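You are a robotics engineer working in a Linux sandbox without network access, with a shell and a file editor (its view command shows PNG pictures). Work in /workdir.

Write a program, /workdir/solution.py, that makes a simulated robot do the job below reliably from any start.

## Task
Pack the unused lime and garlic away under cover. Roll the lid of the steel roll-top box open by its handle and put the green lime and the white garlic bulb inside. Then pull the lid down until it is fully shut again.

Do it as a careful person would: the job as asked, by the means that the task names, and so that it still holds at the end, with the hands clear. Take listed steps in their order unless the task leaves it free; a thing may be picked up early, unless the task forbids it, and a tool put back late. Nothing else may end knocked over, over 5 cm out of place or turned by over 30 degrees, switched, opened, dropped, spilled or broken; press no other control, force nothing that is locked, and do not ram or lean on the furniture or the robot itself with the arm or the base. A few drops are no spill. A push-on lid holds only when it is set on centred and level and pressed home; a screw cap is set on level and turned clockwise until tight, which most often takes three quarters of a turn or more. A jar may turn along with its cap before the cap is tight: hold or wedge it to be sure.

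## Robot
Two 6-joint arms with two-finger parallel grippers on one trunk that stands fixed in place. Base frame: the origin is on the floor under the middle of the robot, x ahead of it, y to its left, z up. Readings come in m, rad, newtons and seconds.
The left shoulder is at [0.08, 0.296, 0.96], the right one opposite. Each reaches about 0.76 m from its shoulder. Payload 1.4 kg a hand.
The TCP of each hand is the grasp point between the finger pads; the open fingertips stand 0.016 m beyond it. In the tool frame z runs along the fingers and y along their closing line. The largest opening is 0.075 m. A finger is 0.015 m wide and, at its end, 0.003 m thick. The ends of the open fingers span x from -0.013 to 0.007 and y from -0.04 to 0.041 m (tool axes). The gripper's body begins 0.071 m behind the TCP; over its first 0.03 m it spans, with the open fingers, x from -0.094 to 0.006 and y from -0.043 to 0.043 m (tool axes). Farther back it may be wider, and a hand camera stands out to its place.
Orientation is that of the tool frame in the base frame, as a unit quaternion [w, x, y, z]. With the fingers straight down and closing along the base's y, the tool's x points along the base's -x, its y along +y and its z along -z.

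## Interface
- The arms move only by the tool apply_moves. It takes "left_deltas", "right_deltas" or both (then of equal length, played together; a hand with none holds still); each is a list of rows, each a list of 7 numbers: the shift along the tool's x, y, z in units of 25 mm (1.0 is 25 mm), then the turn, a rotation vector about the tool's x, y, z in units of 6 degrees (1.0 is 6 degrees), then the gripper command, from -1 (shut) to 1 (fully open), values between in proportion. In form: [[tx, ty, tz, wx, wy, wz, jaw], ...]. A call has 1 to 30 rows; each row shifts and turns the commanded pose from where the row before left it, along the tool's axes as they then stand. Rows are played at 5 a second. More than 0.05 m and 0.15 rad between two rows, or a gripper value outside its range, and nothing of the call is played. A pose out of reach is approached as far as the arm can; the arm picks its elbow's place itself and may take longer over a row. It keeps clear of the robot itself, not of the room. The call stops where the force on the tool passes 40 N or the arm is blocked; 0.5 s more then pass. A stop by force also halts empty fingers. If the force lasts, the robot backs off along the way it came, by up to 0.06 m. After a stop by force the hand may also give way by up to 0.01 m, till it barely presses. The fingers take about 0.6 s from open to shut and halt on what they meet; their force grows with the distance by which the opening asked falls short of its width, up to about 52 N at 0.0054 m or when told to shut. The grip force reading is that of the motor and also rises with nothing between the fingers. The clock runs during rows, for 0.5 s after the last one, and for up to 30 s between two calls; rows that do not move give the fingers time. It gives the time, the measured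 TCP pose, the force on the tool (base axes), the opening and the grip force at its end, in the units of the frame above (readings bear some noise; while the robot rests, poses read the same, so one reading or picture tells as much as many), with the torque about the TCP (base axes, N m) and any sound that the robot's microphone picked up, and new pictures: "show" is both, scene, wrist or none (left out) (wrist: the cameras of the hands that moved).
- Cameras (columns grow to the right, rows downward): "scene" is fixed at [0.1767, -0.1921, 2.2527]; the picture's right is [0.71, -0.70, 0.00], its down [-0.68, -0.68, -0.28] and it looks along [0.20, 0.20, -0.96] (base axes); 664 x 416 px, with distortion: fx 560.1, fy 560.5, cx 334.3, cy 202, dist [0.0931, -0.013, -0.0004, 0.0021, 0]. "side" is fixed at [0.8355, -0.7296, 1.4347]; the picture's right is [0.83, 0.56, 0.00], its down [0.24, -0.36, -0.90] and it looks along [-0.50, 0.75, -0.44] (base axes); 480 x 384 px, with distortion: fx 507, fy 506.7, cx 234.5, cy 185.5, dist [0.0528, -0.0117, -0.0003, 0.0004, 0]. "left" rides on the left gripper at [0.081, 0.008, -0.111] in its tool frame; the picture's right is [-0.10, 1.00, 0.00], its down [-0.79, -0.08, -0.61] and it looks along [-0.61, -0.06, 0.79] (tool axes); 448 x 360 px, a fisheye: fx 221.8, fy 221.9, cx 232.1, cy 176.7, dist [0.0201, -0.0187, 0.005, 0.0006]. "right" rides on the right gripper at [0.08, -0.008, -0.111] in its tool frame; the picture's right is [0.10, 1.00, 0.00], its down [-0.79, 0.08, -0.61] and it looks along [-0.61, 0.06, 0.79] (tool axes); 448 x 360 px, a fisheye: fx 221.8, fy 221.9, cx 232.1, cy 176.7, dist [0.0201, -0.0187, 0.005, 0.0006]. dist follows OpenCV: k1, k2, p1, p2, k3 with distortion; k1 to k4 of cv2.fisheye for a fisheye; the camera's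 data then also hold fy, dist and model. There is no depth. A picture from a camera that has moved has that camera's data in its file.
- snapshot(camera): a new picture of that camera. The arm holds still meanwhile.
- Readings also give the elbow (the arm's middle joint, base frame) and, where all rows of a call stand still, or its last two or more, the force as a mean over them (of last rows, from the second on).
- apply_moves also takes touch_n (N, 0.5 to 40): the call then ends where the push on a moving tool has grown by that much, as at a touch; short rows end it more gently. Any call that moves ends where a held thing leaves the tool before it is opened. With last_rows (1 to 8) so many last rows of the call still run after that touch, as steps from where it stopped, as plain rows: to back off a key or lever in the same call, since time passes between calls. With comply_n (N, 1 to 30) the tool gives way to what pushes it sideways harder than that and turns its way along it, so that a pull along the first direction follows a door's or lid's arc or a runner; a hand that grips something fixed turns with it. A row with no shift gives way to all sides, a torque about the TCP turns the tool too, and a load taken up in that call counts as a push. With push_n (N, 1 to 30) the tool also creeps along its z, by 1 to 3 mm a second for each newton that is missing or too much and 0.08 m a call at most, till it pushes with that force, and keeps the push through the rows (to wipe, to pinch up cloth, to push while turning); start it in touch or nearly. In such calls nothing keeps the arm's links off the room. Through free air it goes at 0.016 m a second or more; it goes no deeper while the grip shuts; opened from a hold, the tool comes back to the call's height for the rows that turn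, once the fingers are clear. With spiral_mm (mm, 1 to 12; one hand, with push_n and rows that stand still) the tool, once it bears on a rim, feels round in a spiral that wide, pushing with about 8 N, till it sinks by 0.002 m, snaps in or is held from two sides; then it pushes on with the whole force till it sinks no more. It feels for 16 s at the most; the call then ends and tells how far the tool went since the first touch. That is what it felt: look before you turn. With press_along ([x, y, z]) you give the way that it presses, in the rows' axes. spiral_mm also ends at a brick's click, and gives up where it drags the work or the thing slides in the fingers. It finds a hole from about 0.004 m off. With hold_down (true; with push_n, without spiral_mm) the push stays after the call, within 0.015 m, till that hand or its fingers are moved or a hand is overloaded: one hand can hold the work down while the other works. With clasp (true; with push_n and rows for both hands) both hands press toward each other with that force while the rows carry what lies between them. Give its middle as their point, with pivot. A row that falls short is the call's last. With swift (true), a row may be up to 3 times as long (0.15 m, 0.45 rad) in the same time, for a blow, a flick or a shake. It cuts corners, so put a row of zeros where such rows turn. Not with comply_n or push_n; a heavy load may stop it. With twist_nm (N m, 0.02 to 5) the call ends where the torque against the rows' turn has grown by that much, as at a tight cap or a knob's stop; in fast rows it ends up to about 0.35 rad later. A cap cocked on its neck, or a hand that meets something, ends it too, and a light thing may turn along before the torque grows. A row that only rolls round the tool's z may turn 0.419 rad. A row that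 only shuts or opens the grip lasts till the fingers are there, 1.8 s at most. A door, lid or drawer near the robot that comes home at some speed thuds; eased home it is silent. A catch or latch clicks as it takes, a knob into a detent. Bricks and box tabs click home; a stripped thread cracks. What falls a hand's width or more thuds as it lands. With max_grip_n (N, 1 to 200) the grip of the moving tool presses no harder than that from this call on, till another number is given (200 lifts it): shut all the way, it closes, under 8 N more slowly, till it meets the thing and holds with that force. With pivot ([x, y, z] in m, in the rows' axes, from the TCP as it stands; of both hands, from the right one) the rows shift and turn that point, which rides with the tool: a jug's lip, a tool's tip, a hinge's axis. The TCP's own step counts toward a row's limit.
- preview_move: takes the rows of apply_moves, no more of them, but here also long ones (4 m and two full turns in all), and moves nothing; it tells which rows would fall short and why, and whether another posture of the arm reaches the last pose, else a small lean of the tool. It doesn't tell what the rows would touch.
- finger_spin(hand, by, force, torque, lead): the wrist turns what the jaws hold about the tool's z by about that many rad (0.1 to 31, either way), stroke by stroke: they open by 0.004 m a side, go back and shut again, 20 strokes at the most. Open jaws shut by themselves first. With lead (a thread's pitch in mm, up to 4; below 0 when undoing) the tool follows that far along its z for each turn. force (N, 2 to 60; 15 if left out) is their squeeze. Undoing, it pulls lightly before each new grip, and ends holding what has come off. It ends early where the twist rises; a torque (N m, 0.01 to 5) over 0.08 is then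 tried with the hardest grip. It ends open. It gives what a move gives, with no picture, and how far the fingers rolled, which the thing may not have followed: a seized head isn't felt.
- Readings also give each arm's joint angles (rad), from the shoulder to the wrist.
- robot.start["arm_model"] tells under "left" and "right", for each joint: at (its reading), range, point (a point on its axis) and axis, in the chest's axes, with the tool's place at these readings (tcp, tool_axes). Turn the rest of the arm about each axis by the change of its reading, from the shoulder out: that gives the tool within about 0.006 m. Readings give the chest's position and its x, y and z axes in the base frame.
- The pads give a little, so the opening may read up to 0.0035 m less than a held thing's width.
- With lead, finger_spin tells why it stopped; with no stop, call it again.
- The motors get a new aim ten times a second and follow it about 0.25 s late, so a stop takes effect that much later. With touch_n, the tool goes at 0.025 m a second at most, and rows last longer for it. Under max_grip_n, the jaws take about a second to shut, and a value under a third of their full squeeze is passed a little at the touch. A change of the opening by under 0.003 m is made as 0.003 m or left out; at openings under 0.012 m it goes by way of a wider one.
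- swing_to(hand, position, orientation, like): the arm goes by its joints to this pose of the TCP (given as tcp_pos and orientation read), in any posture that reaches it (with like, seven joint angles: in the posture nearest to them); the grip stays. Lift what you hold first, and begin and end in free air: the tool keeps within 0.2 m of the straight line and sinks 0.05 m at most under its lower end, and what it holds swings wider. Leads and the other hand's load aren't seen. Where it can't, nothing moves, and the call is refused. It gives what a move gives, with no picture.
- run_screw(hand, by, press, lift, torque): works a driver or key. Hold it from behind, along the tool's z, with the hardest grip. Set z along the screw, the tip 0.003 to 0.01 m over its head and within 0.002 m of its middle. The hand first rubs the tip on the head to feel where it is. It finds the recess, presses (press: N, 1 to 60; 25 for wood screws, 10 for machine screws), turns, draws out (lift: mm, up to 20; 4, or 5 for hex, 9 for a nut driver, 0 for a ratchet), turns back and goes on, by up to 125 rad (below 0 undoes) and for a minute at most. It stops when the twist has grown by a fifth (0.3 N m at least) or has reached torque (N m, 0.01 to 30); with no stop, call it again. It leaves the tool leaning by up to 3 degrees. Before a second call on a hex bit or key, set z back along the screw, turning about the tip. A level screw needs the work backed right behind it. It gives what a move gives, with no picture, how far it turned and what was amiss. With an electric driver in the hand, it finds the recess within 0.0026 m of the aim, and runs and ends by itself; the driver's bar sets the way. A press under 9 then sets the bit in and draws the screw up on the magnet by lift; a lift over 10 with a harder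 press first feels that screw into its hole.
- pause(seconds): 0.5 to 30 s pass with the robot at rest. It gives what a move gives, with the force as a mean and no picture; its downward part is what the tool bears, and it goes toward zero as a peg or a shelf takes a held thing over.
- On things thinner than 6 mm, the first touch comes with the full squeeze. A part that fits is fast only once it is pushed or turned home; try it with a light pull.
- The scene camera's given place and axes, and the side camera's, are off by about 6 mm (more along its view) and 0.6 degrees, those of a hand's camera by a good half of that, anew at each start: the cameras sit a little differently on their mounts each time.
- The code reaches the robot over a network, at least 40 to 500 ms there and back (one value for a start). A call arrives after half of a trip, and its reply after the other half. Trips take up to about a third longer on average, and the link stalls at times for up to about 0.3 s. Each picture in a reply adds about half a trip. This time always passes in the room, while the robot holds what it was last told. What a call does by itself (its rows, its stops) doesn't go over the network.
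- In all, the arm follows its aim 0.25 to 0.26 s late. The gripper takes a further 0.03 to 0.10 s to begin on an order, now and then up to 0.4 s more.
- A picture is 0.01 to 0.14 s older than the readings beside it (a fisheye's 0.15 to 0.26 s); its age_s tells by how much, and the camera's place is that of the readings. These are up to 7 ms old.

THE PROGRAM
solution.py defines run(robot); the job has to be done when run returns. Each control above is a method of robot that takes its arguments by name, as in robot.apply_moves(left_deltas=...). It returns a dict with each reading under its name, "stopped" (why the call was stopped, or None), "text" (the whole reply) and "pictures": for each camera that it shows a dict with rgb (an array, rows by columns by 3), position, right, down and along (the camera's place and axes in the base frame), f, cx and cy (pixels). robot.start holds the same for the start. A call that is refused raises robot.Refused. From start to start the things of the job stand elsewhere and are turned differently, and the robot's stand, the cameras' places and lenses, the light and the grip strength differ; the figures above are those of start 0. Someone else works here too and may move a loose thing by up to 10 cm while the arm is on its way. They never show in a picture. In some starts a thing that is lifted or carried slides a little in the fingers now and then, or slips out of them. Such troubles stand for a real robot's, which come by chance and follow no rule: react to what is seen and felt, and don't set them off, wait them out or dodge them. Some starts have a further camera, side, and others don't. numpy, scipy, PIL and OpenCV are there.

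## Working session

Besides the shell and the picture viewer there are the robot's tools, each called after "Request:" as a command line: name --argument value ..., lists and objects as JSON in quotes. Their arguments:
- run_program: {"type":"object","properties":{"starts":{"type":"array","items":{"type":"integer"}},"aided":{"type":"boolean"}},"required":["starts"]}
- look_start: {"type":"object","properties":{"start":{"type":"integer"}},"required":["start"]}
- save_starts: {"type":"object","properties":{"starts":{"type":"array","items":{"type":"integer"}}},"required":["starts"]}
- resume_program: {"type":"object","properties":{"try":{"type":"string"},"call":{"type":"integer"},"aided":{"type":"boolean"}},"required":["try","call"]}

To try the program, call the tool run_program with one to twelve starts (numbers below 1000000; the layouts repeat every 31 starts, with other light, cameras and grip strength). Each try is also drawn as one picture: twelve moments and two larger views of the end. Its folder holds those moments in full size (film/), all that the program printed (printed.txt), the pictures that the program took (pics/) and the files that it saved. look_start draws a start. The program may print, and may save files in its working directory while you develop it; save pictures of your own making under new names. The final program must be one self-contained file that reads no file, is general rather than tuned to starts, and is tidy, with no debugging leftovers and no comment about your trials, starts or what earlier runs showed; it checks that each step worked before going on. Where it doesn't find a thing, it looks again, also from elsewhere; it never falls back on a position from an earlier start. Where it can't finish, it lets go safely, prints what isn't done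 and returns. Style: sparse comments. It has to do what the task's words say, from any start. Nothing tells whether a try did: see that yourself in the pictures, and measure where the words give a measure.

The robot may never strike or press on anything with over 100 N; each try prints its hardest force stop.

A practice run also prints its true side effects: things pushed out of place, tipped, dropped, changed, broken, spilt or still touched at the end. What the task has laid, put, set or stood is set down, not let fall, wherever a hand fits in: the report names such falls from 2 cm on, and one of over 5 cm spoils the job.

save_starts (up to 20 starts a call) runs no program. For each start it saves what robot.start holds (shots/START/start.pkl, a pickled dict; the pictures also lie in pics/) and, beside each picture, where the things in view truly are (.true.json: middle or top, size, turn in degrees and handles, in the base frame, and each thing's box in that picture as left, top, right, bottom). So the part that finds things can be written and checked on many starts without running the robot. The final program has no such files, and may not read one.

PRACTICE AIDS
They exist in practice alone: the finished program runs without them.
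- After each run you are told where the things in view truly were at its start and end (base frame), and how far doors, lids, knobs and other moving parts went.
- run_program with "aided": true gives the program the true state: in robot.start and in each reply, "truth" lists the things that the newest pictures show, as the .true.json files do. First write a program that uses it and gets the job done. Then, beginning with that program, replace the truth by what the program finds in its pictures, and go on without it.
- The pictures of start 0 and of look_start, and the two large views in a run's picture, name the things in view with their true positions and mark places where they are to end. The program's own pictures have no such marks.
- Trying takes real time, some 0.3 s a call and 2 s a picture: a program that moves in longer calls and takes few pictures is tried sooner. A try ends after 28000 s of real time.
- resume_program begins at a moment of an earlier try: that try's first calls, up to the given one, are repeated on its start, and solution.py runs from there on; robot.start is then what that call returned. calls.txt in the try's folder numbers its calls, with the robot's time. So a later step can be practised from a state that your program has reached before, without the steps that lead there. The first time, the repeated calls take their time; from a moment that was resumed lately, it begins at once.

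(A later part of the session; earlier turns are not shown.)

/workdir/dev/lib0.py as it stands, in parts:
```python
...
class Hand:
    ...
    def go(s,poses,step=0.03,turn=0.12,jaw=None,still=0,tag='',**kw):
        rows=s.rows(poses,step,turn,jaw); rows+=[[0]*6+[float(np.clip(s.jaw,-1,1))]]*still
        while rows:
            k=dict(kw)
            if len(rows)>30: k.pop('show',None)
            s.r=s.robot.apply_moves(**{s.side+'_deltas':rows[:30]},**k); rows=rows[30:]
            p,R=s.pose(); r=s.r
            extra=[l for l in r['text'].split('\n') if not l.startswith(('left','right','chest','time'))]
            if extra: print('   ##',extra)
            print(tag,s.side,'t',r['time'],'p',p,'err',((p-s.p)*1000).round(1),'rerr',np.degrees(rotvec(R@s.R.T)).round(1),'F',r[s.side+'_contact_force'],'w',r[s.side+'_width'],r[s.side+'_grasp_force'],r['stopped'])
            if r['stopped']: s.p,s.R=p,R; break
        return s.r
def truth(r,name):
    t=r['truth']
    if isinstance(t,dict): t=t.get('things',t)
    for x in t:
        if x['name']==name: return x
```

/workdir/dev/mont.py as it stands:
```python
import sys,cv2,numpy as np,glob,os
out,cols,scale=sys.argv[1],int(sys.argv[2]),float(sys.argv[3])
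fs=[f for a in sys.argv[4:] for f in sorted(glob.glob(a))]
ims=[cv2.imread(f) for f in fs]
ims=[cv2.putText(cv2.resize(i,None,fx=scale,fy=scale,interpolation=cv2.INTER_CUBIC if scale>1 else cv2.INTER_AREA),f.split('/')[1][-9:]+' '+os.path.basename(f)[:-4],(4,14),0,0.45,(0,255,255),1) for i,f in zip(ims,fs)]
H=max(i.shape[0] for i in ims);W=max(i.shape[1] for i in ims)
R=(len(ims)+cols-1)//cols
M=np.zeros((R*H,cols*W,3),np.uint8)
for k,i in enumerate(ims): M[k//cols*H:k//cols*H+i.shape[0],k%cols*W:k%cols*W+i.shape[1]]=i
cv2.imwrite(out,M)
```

View /workdir/dev/v.png

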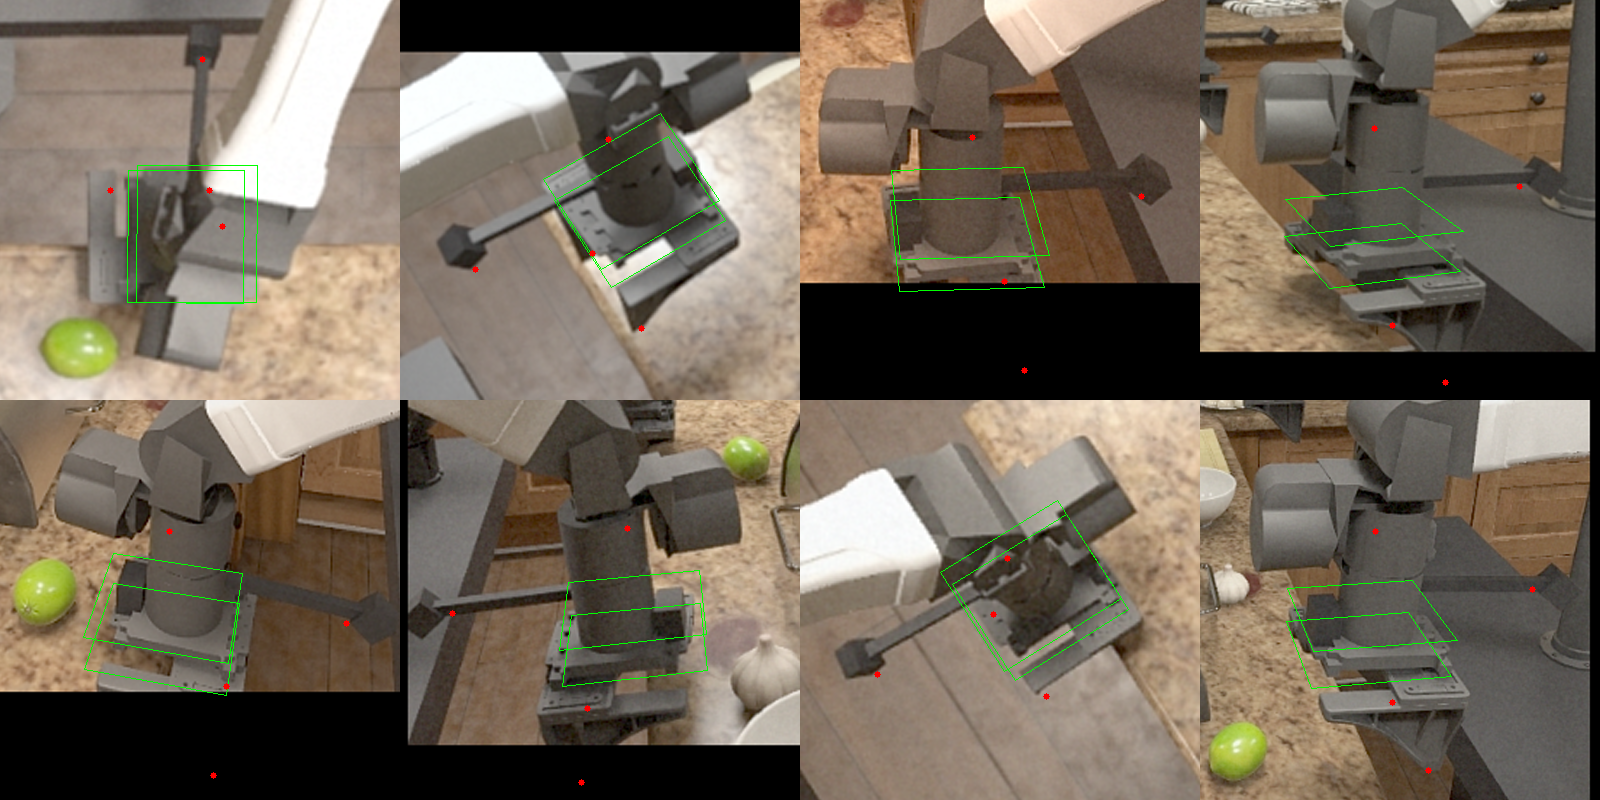

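```bash
cd /workdir; cat > dev/kin.py <<'E'
import numpy as np, cv2, pickle
from scipy.spatial.transform import Rotation as Rot
np.set_printoptions(precision=4, suppress=True, linewidth=200)
X,Y,Z=np.eye(3)
def unit(v):
    v=np.asarray(v,float); return v/np.linalg.norm(v,axis=-1,keepdims=True)
def rot(v): return Rot.from_rotvec(v).as_matrix()
def rotvec(R): return Rot.from_matrix(R).as_rotvec()
def qmat(q): return Rot.from_quat([q[1],q[2],q[3],q[0]]).as_matrix()
def frame(z,y):
    z=unit(z); y=np.asarray(y,float); y=unit(y-z*(y@z)); return np.column_stack([np.cross(y,z),y,z])
def turn(axis, angle):
    return rot(np.multiply.outer(angle, axis))
class Chain:
    def __init__(self, model, chest):
        pts = np.array(model["point"]) + chest
        axes = np.array(model["axis"])
        self.base = np.r_[pts[0, :2], pts[1, 2]]
        wrist = pts[6] + axes[6] * ((pts[5] - pts[6]) @ axes[6])
        self.links = np.linalg.norm(np.diff([self.base, pts[1], pts[3], pts[4], wrist], axis=0), axis=1)
        tcp, tool = np.array(model["tcp"]) + chest, Rot.from_matrix(np.array(model["tool_axes"]).T).as_matrix()
        self.offset = (tcp - wrist) @ tool
        keep = [0, 1, 3, 4, 5, 6]
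        self.zero = self.solve(tcp, tool)-np.array(model["at"])[keep]
        self.limits = np.array(model["range"])[keep]
        self.limits[1:5] += self.zero[1:5, None]
        self.limits[2, 0] = 0.15
    def solve(self, p, R):
        l0, l1, l2, l3 = self.links
        w = p - R @ self.offset - self.base
        yaw = np.arctan2(w[..., 1], w[..., 0])
        M = turn(Z, -yaw) @ R
        pitch = np.arctan2(M[..., 0, 2], M[..., 2, 2]) % (2 * np.pi)
        r = np.hypot(w[..., 0], w[..., 1]) - l0 - l3 * np.sin(pitch)
        h = w[..., 2] - l3 * np.cos(pitch)
        elbow = np.arccos(np.clip((r * r + h * h - l1 * l1 - l2 * l2) / (2 * l1 * l2), -1, 1))
        lift = np.arctan2(r, h) - np.arctan2(l2 * np.sin(elbow), l1 + l2 * np.cos(elbow))
        return np.stack([yaw, lift, elbow, pitch - lift - elbow, np.arcsin(np.clip(-M[..., 1, 2], -1, 1)),
                         np.arctan2(M[..., 1, 0], M[..., 1, 1])], -1)
    def slack(self, q):
        return np.minimum(q - self.limits[:, 0], self.limits[:, 1] - q).min(-1)
    def joints(self, q):
        Rz = turn(Z, q[..., 0])
        pts, R = [self.base + self.links[0] * Rz[..., 0]], Rz
        for i in (1, 2, 3):
            R = R @ turn(Y, q[..., i])
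            pts.append(pts[-1] + self.links[i] * R[..., 2])
        R = R @ turn(X, q[..., 4])
        side = R[..., 0]
        R = R @ turn(Z, q[..., 5])
        return pts[-1] + R @ self.offset, R, np.stack(pts, -2), side
    def jacobian(self, q):
        p, R, pts, side = self.joints(q)
        across = turn(Z, q[0])[:, 1]
        axes = np.array([Z, across, across, across, side, R[:, 2]])
        return np.hstack([np.cross(axes, p - np.array([self.base, *pts, pts[-1]])), axes]).T
E
python3 - <<'E'
exec(open('dev/kin.py').read())
for s in (0,15,27):
  d=pickle.load(open(f'shots/{s}/start.pkl','rb'))
  for side in('left','right'):
    C=Chain(d['arm_model'][side],np.array(d['chest position']))
    p=np.array(d[side+'_tcp_pos']);R=qmat(d[side+'_orientation']); q=C.solve(p,R)
    print(C.base,C.links,C.offset,C.zero,q,np.abs(C.joints(q)[0]-p).max())
print(C.limits)
d=pickle.load(open(f'shots/0/start.pkl','rb'));C=Chain(d['arm_model']['left'],np.array(d['chest position']))
print(C.solve(np.array([0.4127, 0.0525, 0.9481]),qmat([0.418, 0.661, 0.573, 0.245]))-C.zero*[0,1,1,1,1,0],[0.864, 0.112, 2.265, -0.178, 2.021, -1.08])
E
sed -n '/^class Hand/,$p' dev/lib0.py > dev/hand0.py
cat > dev/e2.py <<'E'
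LOG=[]
def run(robot):
    lid=truth(robot.start,'steel roll-top box lid')
    piv=np.array(lid['pivot']); H=np.array(lid['handles'][0])
    side='left' if piv[1]>0 else 'right'; sg=1 if side=='left' else -1
    L=Hand(robot,side); C=Chain(robot.start['arm_model'][side],np.array(robot.start['chest position']))
    def ori(pitch,yaw):
        z=np.array([np.cos(pitch),0,-np.sin(pitch)]); y=np.array([np.sin(pitch),0,np.cos(pitch)])
        return rot(y*yaw*sg)@frame(z,y*sg)
    def jgo(p,R,**kw):
        q0=C.solve(L.p,L.R); q1=C.solve(p,R); P,RR,_,_=C.joints(np.linspace(q0,q1,12)[1:])
        P[-1]=p;RR[-1]=R
        return L.go(list(zip(P,RR)),**kw)
    def log(tag):
        r=L.r; LOG.append(dict(tag=tag,cp=L.p,cR=L.R,r={k:v for k,v in r.items() if k not in('pictures','text')},side=side))
        t=truth(r,'steel roll-top box lid'); print('     lid',t and (t['now'],t['pivot'],t['axis']))
    if L.p[2]<1: L.go([(L.p+[0,0,0.13],L.R)])
    yaw=np.radians(-15)
    R=ori(np.radians(45),yaw)
    jgo(H-R[:,2]*0.1+[0,0,0.05],R,jaw=0,still=2,show='both'); log('free')
    L.go([(H-R[:,2]*0.045,R)],still=2,show='both'); log('free')
    L.go([(H+R[:,2]*0.004,R)],step=0.015,still=2,show='both'); log('free')
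    L.go([],jaw=-1,still=7,max_grip_n=15); log('grip')
    a0=np.arctan2(H[2]-piv[2],piv[0]-H[0]); rad=np.linalg.norm(H-piv)
    def at(b):
        p=piv+rad*np.array([-np.cos(a0+b),0,np.sin(a0+b)])
        for pitch in range(45,-10,-1):
            R=ori(np.radians(pitch),yaw)
            if C.solve(p+R[:,2]*0.004,R)[2]>0.55: break
        return p+R[:,2]*0.004,R
    for a in np.radians(np.arange(8,80,10)):
        r=L.go([at(b) for b in (a-0.09,a)],step=0.01,still=3,show='wrist'); log('open')
        if r['stopped']: break
    L.go([],jaw=-0.2,still=4,show='wrist'); log('rel')
    L.go([],jaw=-1,still=7,max_grip_n=15)
    for a in np.radians(np.arange(68,-20,-10)):
        r=L.go([at(b) for b in (a+0.09,a)],step=0.01,still=3,show='wrist'); log('close')
        if r['stopped']: break
    L.go([at(0)],still=2); L.go([],jaw=0,still=4)
    L.go([(L.p-L.R[:,2]*0.08,L.R)],still=2,show='both'); log('free')
    pickle.dump((LOG,robot.start['arm_model']),open('log.pkl','wb'))
E
sed -i "s/print(tag,s.side,'t',r\['time'\],'p',p,/print(tag,'p',p,/" dev/hand0.py
cat dev/kin.py dev/hand0.py dev/e2.py > solution.py
```

```text
[0.06   0.2999 0.96  ] [0.02   0.264  0.2522 0.074 ] [0.044  0.     0.1663] [-0.381   0.0001 -0.2403  0.2403 -1.5793 -0.3824] [-0.1912  0.1328  1.8309  1.1727 -0.0051 -0.1911] 1.6653345369377348e-16
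[ 0.06   -0.3001  0.96  ] [0.02   0.264  0.2523 0.0739] [ 0.044  -0.      0.1664] [ 0.     -0.0002 -0.2399  0.2401 -1.5709  0.    ] [-0.2694  0.1279  1.8391  1.1698 -0.0054 -0.2674] 1.1102230246251565e-16
[0.0599 0.3    0.96  ] [0.02   0.2641 0.2522 0.074 ] [ 0.0439 -0.0001  0.1662] [-0.0033 -0.0001 -0.2398  0.2399 -1.5845  0.0085] [-0.0019  0.0851  1.2862  1.7803 -0.008   0.0041] 5.551115123125783e-17
[ 0.0599 -0.3     0.96  ] [0.02   0.264  0.2522 0.074 ] [0.044  0.     0.1663] [ 0.0001  0.0003 -0.2404  0.2401 -1.5709  0.0001] [-0.6328  0.026   1.3407  1.7714  0.0048 -0.6268] 2.220446049250313e-16
[0.0601 0.3001 0.9599] [0.02   0.264  0.2522 0.074 ] [ 0.044  -0.      0.1663] [-0.0006  0.0002 -0.2403  0.2401 -1.5873  0.0095] [-0.001   0.4608  1.3743  1.3205 -0.008   0.0049] 3.3306690738754696e-16
[ 0.0601 -0.2999  0.9599] [0.02   0.264  0.2523 0.074 ] [ 0.044  -0.      0.1663] [ 0.     -0.     -0.2401  0.2401 -1.5709 -0.    ] [-0.005   0.4645  1.3907  1.2864 -0.008  -0.005 ] 5.551115123125783e-17
[[-2.5831  3.0194]
 [-1.5359  2.0595]
 [ 0.15    2.8143]
 [-1.2958  1.776 ]
 [-1.536   1.5358]
 [-2.0595  2.0595]]
[-0.8628  0.1115  2.2674 -0.1788  1.1313  1.0813] [0.864, 0.112, 2.265, -0.178, 2.021, -1.08]
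```

Request:
run_program --starts '[0,2]' --aided true

```text
start 0: the program ran to its end; ended at 59 s after 26 calls; force stops 0; side effects: none; picture: runs/005_start0/film.png
truly, at the start (base frame, m): steel roll-top box lid middle [0.54, 0.047, 1.026], turned to -0.0 degrees (shut 0.0, open 78.0); lime middle [0.424, 0.18, 0.933], turned -107.0 degrees; garlic bulb middle [0.393, -0.181, 0.936], turned -43.0 degrees; prep bowl middle [0.475, -0.32, 0.944], turned 90.0 degrees; chopping board leaf middle [0.468, -0.619, 0.919], turned to -0.0 degrees (shut 180.0, open 0.0); teaspoon middle [0.595, -0.3, 0.917], turned 94.0 degrees; top utensil unit drawer middle [0.591, -0.498, 0.779], slid to 0.0 (shut 0.0, open 0.47); left pantry cupboard door middle [0.395, 0.323, 0.51], turned to 0.0 degrees (shut 0.0, open 108.0); steel roll-top box middle [0.606, 0.047, 1.002], turned -90.0 degrees; second utensil unit drawer middle [0.591, -0.498, 0.635], slid to 0.0 (shut 0.0, open 0.47); kitchen roll middle [0.65, 0.42, 1.025], turned 90.0 degrees; folding chopping board middle [0.644, -0.617, 0.919], turned 90.0 degrees
truly, at the end (base frame, m): steel roll-top box lid middle [0.526, 0.056, 1.026], turned to -0.0 degrees (shut 0.0, open 78.0); lime middle [0.424, 0.18, 0.933], turned -107.0 degrees; garlic bulb middle [0.393, -0.181, 0.936], turned -43.0 degrees; prep bowl middle [0.475, -0.32, 0.944], turned 90.0 degrees; steel roll-top box middle [0.592, 0.051, 1.002], turned -95.0 degrees; chopping board leaf middle [0.468, -0.619, 0.919], turned to -0.0 degrees (shut 180.0, open 0.0); teaspoon middle [0.595, -0.3, 0.917], turned 94.0 degrees; top utensil unit drawer middle [0.591, -0.498, 0.779], slid to 0.0 (shut 0.0, open 0.47);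 second utensil unit drawer middle [0.591, -0.498, 0.635], slid to 0.0 (shut 0.0, open 0.47); folding chopping board middle [0.644, -0.617, 0.919], turned 90.0 degrees; pomegranate middle [0.792, 0.235, 0.955], turned 161.0 degrees; kitchen roll middle [0.65, 0.42, 1.025], turned 90.0 degrees
truly, parts that move: steel roll-top box lid turns from 0 (shut) to 78 (open) degrees: -0 at the start, -0 to 71.3 on the way, -0 at the end; chopping board leaf turns from 180 (shut) to 0 (open) degrees: -0 at the start, -0 to -0 on the way, -0 at the end; top utensil unit drawer slides from 0 (shut) to 470 (open) mm: 0 at the start, 0 to 0 on the way, 0 at the end; left pantry cupboard door turns from 0 (shut) to 108 (open) degrees: 0 at the start, 0 to 0 on the way, 0 at the end; second utensil unit drawer slides from 0 (shut) to 470 (open) mm: 0 at the start, 0 to 0 on the way, 0 at the end; right pantry cupboard door turns from 0 (shut) to 108 (open) degrees: 0 at the start, 0 to 0 on the way, 0 at the end
14.1 None
     lid (63.0, [0.651, 0.046, 0.92], [0.0, 1.0, 0.0])
 p [0.644  0.0481 1.1296] err [-9.8  2.1  5.7] rerr [0.2 1.3 0.1] F [-10.0, 4.2, -2.2] w 0.0067 13.1 None
     lid (71.2, [0.658, 0.043, 0.92], [0.03, 1.0, 0.0])
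 p [0.6493 0.0459 1.1285] err [-4.5 -0.1  4.6] rerr [-0.2  0.3  0.1] F [-5.4, 3.0, -2.8] w 0.0297 0.1 None
     lid (71.2, [0.658, 0.043, 0.92], [0.03, 1.0, 0.0])
 p [0.6509 0.0458 1.127 ] err [-2.9 -0.2  3.1] rerr [-0.   0.2 -0.1] F [-0.4, -0.4, 1.8] w 0.0057 16.6 None
 p [0.6302 0.043  1.1225] err [12.4 -3.   2.1] rerr [-0.7 -2.2 -0.3] F [7.4, -3.9, 0.7] w 0.0057 16.8 None
     lid (66.1, [0.658, 0.043, 0.92], [0.03, 1.0, 0.0])
 p [0.6049 0.0433 1.1141] err [22.  -2.7  3.3] rerr [ 0.1 -4.4 -0.6] F [8.5, -4.2, -0.6] w 0.0062 17.3 None
     lid (59.3, [0.657, 0.044, 0.92], [0.03, 1.0, 0.0])
 p [0.5821 0.0473 1.1107] err [31.9  1.3 15.3] rerr [ 1.3 -7.9 -0.2] F [11.8, -4.5, 0.7] w 0.0062 17.8 None
     lid (57.1, [0.644, 0.046, 0.92], [0.06, 1.0, 0.0])
 p [0.5592 0.0493 1.1027] err [38.4  3.3 27.8] rerr [  1.8 -10.7   0.3] F [13.4, -3.8, 1.1] w 0.0062 17.7 None
     lid (51.2, [0.641, 0.046, 0.92], [0.06, 1.0, 0.0])
 p [0.5362 0.052  1.0919] err [40.8  6.  42.3] rerr [  2.1 -12.8   0.7] F [13.6, -4.4, 2.3] w 0.006 17.3 None
     lid (45.2, [0.637, 0.047, 0.92], [0.07, 1.0, 0.0])
 p [0.5174 0.0534 1.0793] err [42.5  7.4 59. ] rerr [  2.2 -15.3   1.3] F [12.8, -4.3, 4.7] w 0.006 17.6 None
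     lid (39.2, [0.636, 0.047, 0.92], [0.08, 1.0, 0.0])
 p [0.5049 0.0541 1.0675] err [45.2  8.1 79.7] rerr [  2.  -18.1   1.7] F [8.9, -2.0, 7.0] w 0.006 17.7 None
     lid (34.5, [0.636, 0.047, 0.92], [0.08, 1.0, 0.0])
   ## ['stops so far: 1', 'stopped in row 7 (left hand): the arm was blocked; the commanded pose is now the measured one']
 p [0.4999 0.0587 1.0673] err [ 49.5  12.7 114.1] rerr [  2.8 -23.    3.2] F [1.0, -0.8, 0.9] w 0.0062 19.0 stopped in row 7 (left hand): the arm was blocked; the commanded pose is now the measured one
     lid (32.2, [0.636, 0.047, 0.92], [0.08, 1.0, 0.0])
   ## ['heard: thud', 'stops so far: 1']
 p [0.4453 0.058  0.9589] err [-6.4 12.  -1.4] rerr [3.6 0.7 0.1] F [-0.6, 2.1, 1.2] w 0.006 14.5 None
   ## ['stops so far: 1']
 p [0.4373 0.0489 0.9518] err [-14.4   2.9  -8.5] rerr [ 0.6  3.5 -0.7] F [-2.5, 2.2, 2.0] w 0.0368 0.1 None
   ## ['stops so far: 1']
 p [0.394  0.062  1.0088] err [-3.1 -4.7 -6.1] rerr [-1.1  2.5 -1.4] F [2.0, -1.6, 0.6] w 0.037 0.1 None
     lid (-0.0, [0.636, 0.047, 0.92], [0.08, 1.0, 0.0])

start 2: the program ran to its end; ended at 65 s after 25 calls; force stops 0; side effects: bread bin was pushed out of place; picture: runs/005_start2/film.png
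truly, at the start (base frame, m): steel roll-top box lid middle [0.565, -0.074, 1.026], turned to -0.0 degrees (shut 0.0, open 78.0); lime middle [0.424, 0.127, 0.933], turned -15.0 degrees; garlic bulb middle [0.4, -0.171, 0.936], turned 66.0 degrees; prep bowl middle [0.475, -0.37, 0.944], turned 90.0 degrees; teaspoon middle [0.595, -0.35, 0.917], turned 94.0 degrees; chopping board leaf middle [0.468, -0.669, 0.919], turned to -0.0 degrees (shut 180.0, open 0.0); top utensil unit drawer middle [0.591, -0.548, 0.779], slid to 0.0 (shut 0.0, open 0.47); left pantry cupboard door middle [0.395, 0.273, 0.51], turned to 0.0 degrees (shut 0.0, open 108.0); kitchen roll middle [0.65, 0.37, 1.025], turned 90.0 degrees; second utensil unit drawer middle [0.591, -0.548, 0.635], slid to 0.0 (shut 0.0, open 0.47)
truly, at the end (base frame, m): steel roll-top box lid middle [0.602, -0.079, 1.072], turned to 53.5 degrees (shut 0.0, open 78.0); lime middle [0.392, 0.127, 0.934], turned -31.0 degrees; bread bin top [0.548, -0.076, 0.92], turned -93.0 degrees; garlic bulb middle [0.385, -0.172, 0.936], turned 62.0 degrees; steel roll-top box middle [0.539, -0.076, 1.002], turned -93.0 degrees; prep bowl middle [0.475, -0.37, 0.944], turned 90.0 degrees; teaspoon middle [0.595, -0.35, 0.917], turned 94.0 degrees; left pantry cupboard door middle [0.395, 0.273, 0.51], turned to 0.0 degrees (shut 0.0, open 108.0); kitchen roll middle [0.65, 0.37, 1.025], turned 90.0 degrees
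truly, parts that move: steel roll-top box lid turns from 0 (shut) to 78 (open) degrees: -0 at the start, -0 to 67.7 on the way, 53.5 at the end; chopping board leaf turns from 180 (shut) to 0 (open) degrees: -0 at the start, -0 to -0 on the way, -0 at the end; top utensil unit drawer slides from 0 (shut) to 470 (open) mm: 0 at the start, 0 to 0 on the way, 0 at the end; left pantry cupboard door turns from 0 (shut) to 108 (open) degrees: 0 at the start, 0 to 0 on the way, 0 at the end; second utensil unit drawer slides from 0 (shut) to 470 (open) mm: 0 at the start, 0 to 0 on the way, 0 at the end
  1.1181] err [-18.8   3.   -6. ] rerr [-0.6  5.1  0.4] F [-8.6, -1.0, 2.0] w 0.0065 36.6 None
     lid (64.4, [0.69, -0.071, 0.921], [0.06, 1.0, 0.01])
 p [ 0.6682 -0.0687  1.1245] err [-10.7   4.3   0.4] rerr [-0.5  2.3  0.7] F [-3.2, -0.5, 1.4] w 0.0296 0.1 None
     lid (63.4, [0.69, -0.071, 0.92], [0.06, 1.0, 0.0])
 p [ 0.6719 -0.0697  1.1104] err [ -7.    3.3 -13.7] rerr [-1.   3.4  0.8] F [-5.6, -2.2, -1.1] w 0.0049 15.2 None
 p [ 0.6646 -0.0663  1.1095] err [ 21.7   6.7 -11. ] rerr [-0.6 -3.1  1.1] F [12.6, 4.3, 0.5] w 0.0053 14.7 None
     lid (62.6, [0.689, -0.071, 0.92], [0.06, 1.0, 0.0])
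 p [ 0.6375 -0.0711  1.1101] err [29.5  1.9 -0.8] rerr [-0.3 -5.6  0.4] F [12.3, 2.9, 0.4] w 0.0053 15.5 None
     lid (67.7, [0.646, -0.076, 0.92], [0.07, 1.0, 0.0])
 p [ 0.6212 -0.0705  1.1105] err [46.   2.5 15.1] rerr [ -0.2 -10.5   0. ] F [19.5, 7.0, -1.5] w 0.0053 15.2 None
     lid (67.7, [0.626, -0.075, 0.922], [0.08, 1.0, 0.0])
 p [ 0.5872 -0.0717  1.1069] err [41.4  1.3 32. ] rerr [ -0.2 -11.8   0.7] F [15.1, 3.6, -0.1] w 0.0049 14.4 None
     lid (67.7, [0.597, -0.077, 0.92], [0.07, 1.0, 0.0])
 p [ 0.5659 -0.0715  1.1051] err [45.5  1.5 55.5] rerr [  0.  -15.2   0.9] F [13.8, 2.9, 2.5] w 0.0049 13.8 None
     lid (64.4, [0.586, -0.078, 0.92], [0.06, 1.0, 0.0])
 p [ 0.5503 -0.071   1.1018] err [50.4  2.  81.5] rerr [  0.5 -19.3   0.7] F [14.8, 3.1, 4.3] w 0.0049 14.6 None
     lid (60.5, [0.583, -0.078, 0.92], [0.05, 1.0, 0.0])
   ## ['stops so far: 1', 'stopped in row 7 (right hand): the arm was blocked; the commanded pose is now the measured one']
 p [ 0.5419 -0.0723  1.1046] err [ 57.2   0.7 116.8] rerr [ -0.6 -25.4   0.6] F [-1.4, -2.1, 1.2] w 0.0053 14.8 stopped in row 7 (right hand): the arm was blocked; the commanded pose is now the measured one
     lid (57.1, [0.583, -0.078, 0.92], [0.05, 1.0, 0.0])
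   ## ['stops so far: 2', 'stopped in row 8 (right hand): the arm was blocked; the commanded pose is now the measured one']
 p [ 0.5316 -0.0716  1.1018] err [ 54.9   1.4 141.5] rerr [ -0.7 -28.6   0.3] F [-2.8, -1.5, 1.5] w 0.0053 15.0 stopped in row 8 (right hand): the arm was blocked; the commanded pose is now the measured one
   ## ['stops so far: 2']
 p [ 0.5335 -0.0714  1.1148] err [ 1.9  0.2 13. ] rerr [ 3.1 -1.6 -0.2] F [-0.6, -0.7, 0.1] w 0.0369 0.0 None
   ## ['stops so far: 2']
 p [ 0.4585 -0.0872  1.1227] err [ 1.   4.9 -1.2] rerr [2.1 1.8 1. ] F [3.1, 2.2, 1.2] w 0.0372 0.0 None
     lid (53.5, [0.583, -0.078, 0.92], [0.05, 1.0, 0.0])
```

```bash
cd /workdir; for s in 0 2; do python3 - <<E
L=open('runs/005_start$s/printed.txt').read().split('\n')
print('\n'.join(l.replace(' None','') for l in L[:30]).replace('\n     lid',' lid'))
E
done
cat > dev/fitk.py <<'E'
exec(open('dev/kin.py').read())
import sys
for f in sys.argv[1:]:
    LOG,am=pickle.load(open(f,'rb'))
    D=[];T=[]
    for l in LOG:
        s=l['side']; r=l['r']; C=Chain(am[s],np.array([0,0,0.96]))
        if r['stopped']: continue
        q=C.solve(np.array(r[s+'_tcp_pos']),qmat(r[s+'_orientation'])); qc=C.solve(l['cp'],l['cR'])
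        tau=C.jacobian(q).T@np.r_[r.get(s+'_mean force',r[s+'_contact_force']),r[s+'_torque']]
        D.append(q-qc);T.append(tau)
        print(l['tag'],(q-qc).round(3),tau.round(2))
    D=np.array(D);T=np.array(T); print((D*T).sum(0)/(D*D).sum(0))
E
python3 dev/fitk.py runs/005_start0/log.pkl; python3 dev/fitk.py runs/005_start2/log.pkl | tail -1
```

```text
 p [0.2991 0.2473 1.0118] err [-1.   1.5 -2.7] rerr [-0.   0.6  0.1] F [-1.8, 0.2, -3.4] w 0.075 0.1
 p [0.3823 0.0729 1.0794] err [ 1.6  0.  -1.9] rerr [-0.2  0.7  0.4] F [1.8, -2.4, 1.7] w 0.038 0.0 lid (-0.0, [0.65, 0.047, 0.92], [0.0, 1.0, 0.0])
 p [0.4189 0.0582 1.0013] err [ 0.6 -0.4  7.6] rerr [-0.6 -0.4  0.2] F [-0.1, -0.7, 2.3] w 0.038 0.1 lid (-0.0, [0.65, 0.047, 0.92], [0.0, 1.0, 0.0])
 p [0.4494 0.0485 0.9608] err [-2.3  2.5  0.5] rerr [0.2 0.2 0.2] F [-2.7, 2.2, 1.1] w 0.038 0.0 lid (-0.0, [0.65, 0.047, 0.92], [0.0, 1.0, 0.0])
 p [0.4543 0.0465 0.9654] err [2.6 0.5 5.1] rerr [-0.6 -1.   0.3] F [-0.8, 0.6, 0.4] w 0.0069 44.9 lid (-0.0, [0.65, 0.047, 0.92], [0.0, 1.0, 0.0])
 p [0.4567 0.0467 0.9743] err [ -3.    0.7 -13.5] rerr [-0.2  1.5 -0.2] F [-1.7, 1.2, -6.6] w 0.0069 44.6 lid (2.4, [0.65, 0.047, 0.92], [0.0, 1.0, 0.0])
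 p [0.4645 0.048  0.9964] err [-10.4   2.  -23.9] rerr [0.5 4.2 0.1] F [-4.0, 2.6, -7.0] w 0.0069 44.8 lid (8.8, [0.65, 0.047, 0.92], [0.0, 1.0, 0.0])
 p [0.4766 0.0486 1.0219] err [-18.8   2.6 -27.7] rerr [0.9 6.4 0.5] F [-7.2, 2.0, -5.0] w 0.0069 44.4 lid (16.7, [0.65, 0.047, 0.92], [0.0, 1.0, 0.0])
 p [0.4979 0.0494 1.0519] err [-22.9   3.4 -23. ] rerr [1.  6.6 0.5] F [-8.4, 3.4, -4.2] w 0.0071 45.1 lid (27.0, [0.65, 0.047, 0.92], [0.0, 1.0, 0.0])
 p [0.5383 0.0496 1.0891] err [-11.9   3.6  -6.3] rerr [0.7 3.  0.2] F [-7.6, 4.2, -3.8] w 0.0074 15.3 lid (42.4, [0.65, 0.047, 0.92], [0.0, 1.0, 0.0])
 p [0.5712 0.05   1.1085] err [-11.7   4.   -2.3] rerr [0.4 2.2 0.5] F [-2.7, 1.8, -0.5] w 0.0071 15.1 lid (52.8, [0.65, 0.047, 0.92], [0.0, 1.0, 0.0])
 p [0.6079 0.0504 1.1227] err [-9.9  4.4  2.3] rerr [0.3 1.6 0.5] F [-0.4, -0.8, 3.2] w 0.0069 14.1 lid (63.0, [0.651, 0.046, 0.92], [0.0, 1.0, 0.0])
 p [0.644  0.0481 1.1296] err [-9.8  2.1  5.7] rerr [0.2 1.3 0.1] F [-10.0, 4.2, -2.2] w 0.0067 13.1 lid (71.2, [0.658, 0.043, 0.92], [0.03, 1.0, 0.0])
 p [0.6493 0.0459 1.1285] err [-4.5 -0.1  4.6] rerr [-0.2  0.3  0.1] F [-5.4, 3.0, -2.8] w 0.0297 0.1 lid (71.2, [0.658, 0.043, 0.92], [0.03, 1.0, 0.0])
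 p [0.6509 0.0458 1.127 ] err [-2.9 -0.2  3.1] rerr [-0.   0.2 -0.1] F [-0.4, -0.4, 1.8] w 0.0057 16.6
 p [0.6302 0.043  1.1225] err [12.4 -3.   2.1] rerr [-0.7 -2.2 -0.3] F [7.4, -3.9, 0.7] w 0.0057 16.8 lid (66.1, [0.658, 0.043, 0.92], [0.03, 1.0, 0.0])
 p [ 0.2915 -0.3767  1.0131] err [-1.2  1.3 -1.3] rerr [-0.   0.3  0.1] F [-4.0, 0.4, -4.2] w 0.0749 0.0
 p [ 0.4076 -0.0987  1.0787] err [ 1.9  1.2 -2.6] rerr [-0.2  0.8 -0.1] F [2.4, 1.4, 1.8] w 0.038 0.0 lid (-0.0, [0.675, -0.074, 0.92], [0.0, 1.0, 0.0])
 p [ 0.4441 -0.0858  0.9997] err [ 0.8 -0.2  6. ] rerr [ 0.2 -0.4 -0.3] F [-0.6, 0.9, 1.0] w 0.038 0.1 lid (-0.0, [0.675, -0.074, 0.92], [0.0, 1.0, 0.0])
 p [ 0.4742 -0.0751  0.9596] err [-2.5 -2.1 -0.7] rerr [-0.6  0.4 -0.3] F [-3.3, -2.5, -0.8] w 0.038 0.0 lid (-0.0, [0.675, -0.074, 0.92], [0.0, 1.0, 0.0])
 p [ 0.4789 -0.0729  0.964 ] err [2.2 0.1 3.7] rerr [-0.1 -0.9  0. ] F [-1.5, -1.8, 0.0] w 0.008 10.1 lid (-0.0, [0.675, -0.074, 0.92], [0.0, 1.0, 0.0])
 p [ 0.4806 -0.0732  0.9725] err [ -4.1  -0.2 -15.3] rerr [-0.5  1.8  0.7] F [-1.3, -1.3, -5.5] w 0.008 10.3 lid (2.2, [0.675, -0.074, 0.92], [0.0, 1.0, 0.0])
 p [ 0.4887 -0.0745  0.9958] err [-11.2  -1.5 -24.5] rerr [-1.2  4.1  0.4] F [-2.7, -1.6, -5.9] w 0.008 9.3 lid (8.8, [0.675, -0.074, 0.92], [0.0, 1.0, 0.0])
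 p [ 0.5013 -0.0753  1.0223] err [-19.1  -2.3 -27.3] rerr [-1.7  6.   0.6] F [-6.9, -2.4, -4.8] w 0.008 9.4 lid (16.9, [0.675, -0.074, 0.92], [0.0, 1.0, 0.0])
 p [ 0.5266 -0.0755  1.0578] err [-19.2  -2.5 -17.1] rerr [-1.5  5.1  0.5] F [-8.6, -3.2, -3.0] w 0.0084 10.6 lid (29.2, [0.675, -0.074, 0.92], [0.0, 1.0, 0.0])
 p [ 0.5647 -0.0758  1.0909] err [-10.5  -2.8  -4.5] rerr [-1.   2.5  0. ] F [-7.4, -3.6, -3.0] w 0.008 9.9 lid (43.5, [0.675, -0.074, 0.92], [0.0, 1.0, 0.0])
 p [ 0.5991 -0.0758  1.1101] err [-8.9 -2.8 -0.8] rerr [-0.8  1.8  0.2] F [-1.6, -0.6, 2.2] w 0.0084 10.2 lid (54.4, [0.675, -0.074, 0.92], [0.0, 1.0, 0.0])
 p [ 0.6288 -0.0761  1.1207] err [-14.1  -3.1   0.2] rerr [-0.7  3.   0. ] F [-9.9, -4.9, -2.3] w 0.008 10.5 lid (62.8, [0.676, -0.074, 0.92], [0.0, 1.0, 0.0])
 p [ 0.6601 -0.07    1.1181] err [-18.8   3.   -6. ] rerr [-0.6  5.1  0.4] F [-8.6, -1.0, 2.0] w 0.0065 36.6 lid (64.4, [0.69, -0.071, 0.921], [0.06, 1.0, 0.01])
 p [ 0.6682 -0.0687  1.1245] err [-10.7   4.3   0.4] rerr [-0.5  2.3  0.7] F [-3.2, -0.5, 1.4] w 0.0296 0.1 lid (63.4, [0.69, -0.071, 0.92], [0.06, 1.0, 0.0])
 p [ 0.6719 -0.0697  1.1104] err [ -7.    3.3 -13.7] rerr [-1.   3.4  0.8] F [-5.6, -2.2, -1.1] w 0.0049 15.2
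 p [ 0.6646 -0.0663  1.1095] err [ 21.7   6.7 -11. ] rerr [-0.6 -3.1  1.1] F [12.6, 4.3, 0.5] w 0.0053 14.7 lid (62.6, [0.689, -0.071, 0.92], [0.06, 1.0, 0.0])
free [ 0.007  0.011 -0.01   0.008  0.008 -0.009] [-0.11 -0.1  -1.04 -0.78  0.07  0.13]
free [ 0.    -0.009 -0.015  0.012 -0.001 -0.004] [-0.3  -0.6  -0.6  -0.2  -0.01 -0.  ]
free [ 0.    -0.01   0.006  0.009 -0.001 -0.003] [ 0.03  0.12  1.3   0.87 -0.13 -0.15]
grip [ 0.003 -0.008  0.002 -0.015 -0.005  0.002] [ 0.13 -0.02  0.47  0.31 -0.16 -0.05]
open [ 0.004  0.009  0.027 -0.016  0.02  -0.009] [ 0.62  2.58  3.21  1.47 -0.01 -0.42]
open [-0.001  0.014  0.03   0.024  0.028 -0.031] [ 0.37  2.71  3.61  1.82  0.1  -0.59]
open [-0.008  0.009  0.026  0.072  0.032 -0.053] [-0.13  2.48  4.17  2.57  0.19 -0.85]
open [-0.011 -0.005  0.024  0.094  0.028 -0.053] [-0.43  1.49  3.58  2.8   0.2  -0.85]
open [-0.004 -0.009  0.003  0.059  0.008 -0.019] [ 0.22  1.19  2.9   2.63 -0.13 -0.56]
open [-0.005 -0.021  0.013  0.048 -0.    -0.021] [-0.16 -0.79  0.32  0.89 -0.01 -0.22]
open [-0.003 -0.022  0.002  0.051 -0.005 -0.015] [-0.7  -1.89 -1.13 -0.28  0.    0.02]
open [-0.006 -0.026 -0.     0.049 -0.004 -0.012] [ 0.2  -0.42  1.76  2.1  -0.6  -0.36]
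rel [-0.004 -0.012 -0.003  0.018 -0.004 -0.008] [ 0.36  0.24  1.52  1.53 -0.46 -0.28]
close [ 0.008  0.03  -0.026 -0.047  0.007  0.015] [-0.21  0.35 -1.19 -1.52  0.3   0.35]
close [ 0.013  0.033 -0.006 -0.099 -0.008  0.049] [ 0.44  1.06 -0.94 -1.75 -0.    0.55]
close [ 0.019  0.028 -0.004 -0.144 -0.045  0.09 ] [ 0.75  0.68 -2.27 -2.85 -0.18  1.09]
close [ 0.023  0.029 -0.017 -0.172 -0.072  0.118] [ 1.01  0.78 -2.51 -2.71 -0.42  1.26]
close [ 0.026  0.016 -0.026 -0.184 -0.096  0.144] [ 1.03  0.36 -3.07 -2.68 -0.57  1.53]
close [ 0.025  0.    -0.037 -0.194 -0.124  0.167] [ 1.38 -0.74 -3.75 -2.56 -0.96  1.75]
close [ 0.025 -0.024 -0.049 -0.208 -0.146  0.196] [ 1.2  -2.64 -4.71 -2.59 -1.23  1.97]
free [ 0.007  0.008 -0.007  0.017  0.054 -0.008] [-0.01 -0.33 -1.34 -0.89  0.06  0.16]
[ 40.7262  40.8088 108.9587  16.7166   7.0134  10.9222]
[53.3907 23.7053 90.2548 16.1797  7.335  11.5249]
```

```bash
cd /workdir; cat > dev/tq.py <<'E'
exec(open('dev/kin.py').read())
import sys
for f in sys.argv[1:]:
    LOG,am=pickle.load(open(f,'rb'))
    for l in LOG[3:]:
        s=l['side']; r=l['r']; R=qmat(r[s+'_orientation']); p=np.array(r[s+'_tcp_pos'])
        t=[x for x in r['truth'] if x['name'].endswith('box lid')][0]; a=np.radians(t['now']+12.07); H=np.array(t['handles'][0])
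        F=np.array(r.get(s+'_mean force',r[s+'_contact_force']))
        print(l['tag'],t['now'],'pitch %.1f'%np.degrees(np.arcsin(-R[2,2])),'Ft %.1f Fr %.1f'%(-F@[np.sin(a),0,np.cos(a)],-F@[-np.cos(a),0,np.sin(a)]),'T',r[s+'_torque'],'bar in tool',((H-p)@R*1000).round(1),r[s+'_width'],r[s+'_grasp_force'])
E
python3 dev/tq.py runs/005_start0/log.pkl runs/005_start2/log.pkl; R=runs/005_start2/pics; python3 dev/mont.py dev/v.png 4 0.8 $R/01[2-9]_left.png $R/01[2-9]_right.png
```

```text
grip -0.0 pitch 41.9 Ft 0.4 Fr -1.5 T [0.02, -0.06, 0.05] bar in tool [-0.  -5.4 -2.2] 0.0069 44.9
open 2.4 pitch 44.4 Ft 6.6 Fr -1.1 T [-0.07, -0.04, 0.16] bar in tool [-0.3 -5.7 -2.3] 0.0069 44.6
open 8.8 pitch 47.1 Ft 7.6 Fr -1.7 T [-0.09, 0.05, 0.26] bar in tool [-1.6 -6.5 -2.1] 0.0069 44.8
open 16.7 pitch 49.3 Ft 9.7 Fr -4.2 T [-0.08, 0.13, 0.4] bar in tool [-2.  -7.  -1.4] 0.0069 44.4
open 27.0 pitch 49.6 Ft 10.2 Fr -4.9 T [-0.07, 0.23, 0.35] bar in tool [-3.  -6.6 -2.1] 0.0071 45.1
open 42.4 pitch 46.1 Ft 10.1 Fr -1.5 T [0.02, 0.1, 0.15] bar in tool [-3.4 -6.8 -2.6] 0.0074 15.3
open 52.8 pitch 40.6 Ft 3.9 Fr -2.3 T [-0.06, 0.25, -0.01] bar in tool [-4.  -7.4 -3.5] 0.0071 15.1
open 63.0 pitch 32.5 Ft 0.9 Fr -3.5 T [0.02, 0.16, 0.05] bar in tool [-4.8 -8.6 -5.1] 0.0069 14.1
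open 71.2 pitch 25.4 Ft 12.4 Fr 1.5 T [0.0, 0.08, -0.02] bar in tool [-5.6 -9.4 -5.2] 0.0067 13.1
rel 71.2 pitch 24.3 Ft 8.1 Fr 1.7 T [0.01, 0.08, 0.03] bar in tool [ -4.9 -10.6 -11. ] 0.0297 0.1
close 66.1 pitch 28.5 Ft -8.2 Fr 0.0 T [0.1, -0.19, 0.04] bar in tool [ -1.1  -8.3 -11.7] 0.0057 16.8
close 59.3 pitch 34.3 Ft -8.9 Fr 2.7 T [0.23, -0.51, 0.02] bar in tool [ -0.4  -6.8 -11.3] 0.0062 17.3
close 57.1 pitch 36.0 Ft -14.0 Fr 2.9 T [0.55, -0.7, -0.06] bar in tool [  0.1  -5.7 -10. ] 0.0062 17.8
close 51.2 pitch 33.5 Ft -13.3 Fr 4.9 T [0.78, -1.07, 0.05] bar in tool [ 0.4 -4.7 -9.5] 0.0062 17.7
close 45.2 pitch 31.5 Ft -13.1 Fr 5.7 T [1.04, -1.26, 0.07] bar in tool [ 0.7 -4.6 -9.6] 0.006 17.3
close 39.2 pitch 29.2 Ft -12.6 Fr 4.9 T [1.3, -1.41, 0.2] bar in tool [ 1.6 -4.1 -9.1] 0.006 17.6
close 34.5 pitch 26.4 Ft -11.9 Fr 1.6 T [1.42, -1.6, 0.18] bar in tool [  1.7  -3.2 -10.1] 0.006 17.7
close 32.2 pitch 21.7 Ft -10.6 Fr -7.1 T [0.11, -0.01, -0.02] bar in tool [-1.4 -7.1 -8.8] 0.0062 19.0
free -0.0 pitch 44.9 Ft -2.0 Fr 2.9 T [-0.04, 0.01, -0.06] bar in tool [18.7 -0.8 58.6] 0.037 0.1
grip -0.0 pitch 42.2 Ft 0.3 Fr -2.0 T [0.05, -0.06, 0.13] bar in tool [ 0.3  4.1 -3. ] 0.008 10.1
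open 2.2 pitch 44.9 Ft 6.5 Fr -0.0 T [-0.02, -0.1, -0.01] bar in tool [ 0.2  4.4 -2.2] 0.008 10.3
open 8.8 pitch 47.3 Ft 8.2 Fr -1.8 T [-0.03, -0.03, -0.02] bar in tool [-1.   6.1 -1.4] 0.008 9.3
open 16.9 pitch 49.3 Ft 9.0 Fr -4.5 T [0.09, 0.03, -0.02] bar in tool [-2.   6.3 -1.7] 0.008 9.4
open 29.2 pitch 48.3 Ft 8.8 Fr -4.5 T [-0.03, 0.18, 0.0] bar in tool [-2.1  5.4 -1.7] 0.0084 10.6
open 43.5 pitch 45.8 Ft 11.4 Fr -1.8 T [-0.05, 0.11, 0.02] bar in tool [-2.6  4.8 -2.6] 0.008 9.9
open 54.4 pitch 38.4 Ft -1.0 Fr -2.8 T [-0.01, 0.2, 0.07] bar in tool [-2.8  4.7 -3.4] 0.0084 10.2
open 62.8 pitch 31.9 Ft 13.5 Fr -0.2 T [0.0, -0.01, 0.12] bar in tool [-3.1  4.6 -3.3] 0.008 10.5
open 64.4 pitch 26.3 Ft 8.4 Fr -4.0 T [0.14, 0.17, 0.08] bar in tool [ -4.6   5.7 -16.8] 0.0065 36.6
rel 63.4 pitch 23.6 Ft 3.5 Fr -2.4 T [-0.05, 0.12, -0.04] bar in tool [ -7.6  17.4 -24.1] 0.0296 0.1
close 62.6 pitch 26.1 Ft -13.8 Fr 3.6 T [-0.16, -1.07, -0.01] bar in tool [ -6.6   5.8 -29.6] 0.0053 14.7
close 67.7 pitch 31.2 Ft -9.7 Fr 2.4 T [-0.04, -1.39, 0.13] bar in tool [ -6.2   5.2 -29.9] 0.0053 15.5
close 67.7 pitch 33.2 Ft -15.2 Fr 2.5 T [-0.22, -2.58, 0.07] bar in tool [ -5.2   2.9 -29.4] 0.0053 15.2
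close 67.7 pitch 32.1 Ft -15.5 Fr 2.2 T [-0.44, -1.53, 0.27] bar in tool [ -5.1   2.3 -30.8] 0.0049 14.4
close 64.4 pitch 28.7 Ft -15.5 Fr 1.4 T [-0.73, -1.63, 0.27] bar in tool [ -5.2   1.  -31.4] 0.0049 13.8
close 60.5 pitch 24.7 Ft -15.6 Fr -0.1 T [-1.05, -1.75, 0.16] bar in tool [ -4.8  -0.5 -31.5] 0.0049 14.6
close 57.1 pitch 19.1 Ft -15.0 Fr -3.8 T [-0.15, 0.12, -0.03] bar in tool [ -6.9   3.7 -31.8] 0.0053 14.8
free 53.5 pitch 17.2 Ft -4.0 Fr -0.2 T [0.04, -0.06, 0.04] bar in tool [-0.6  2.8 44.4] 0.0372 0.0
```

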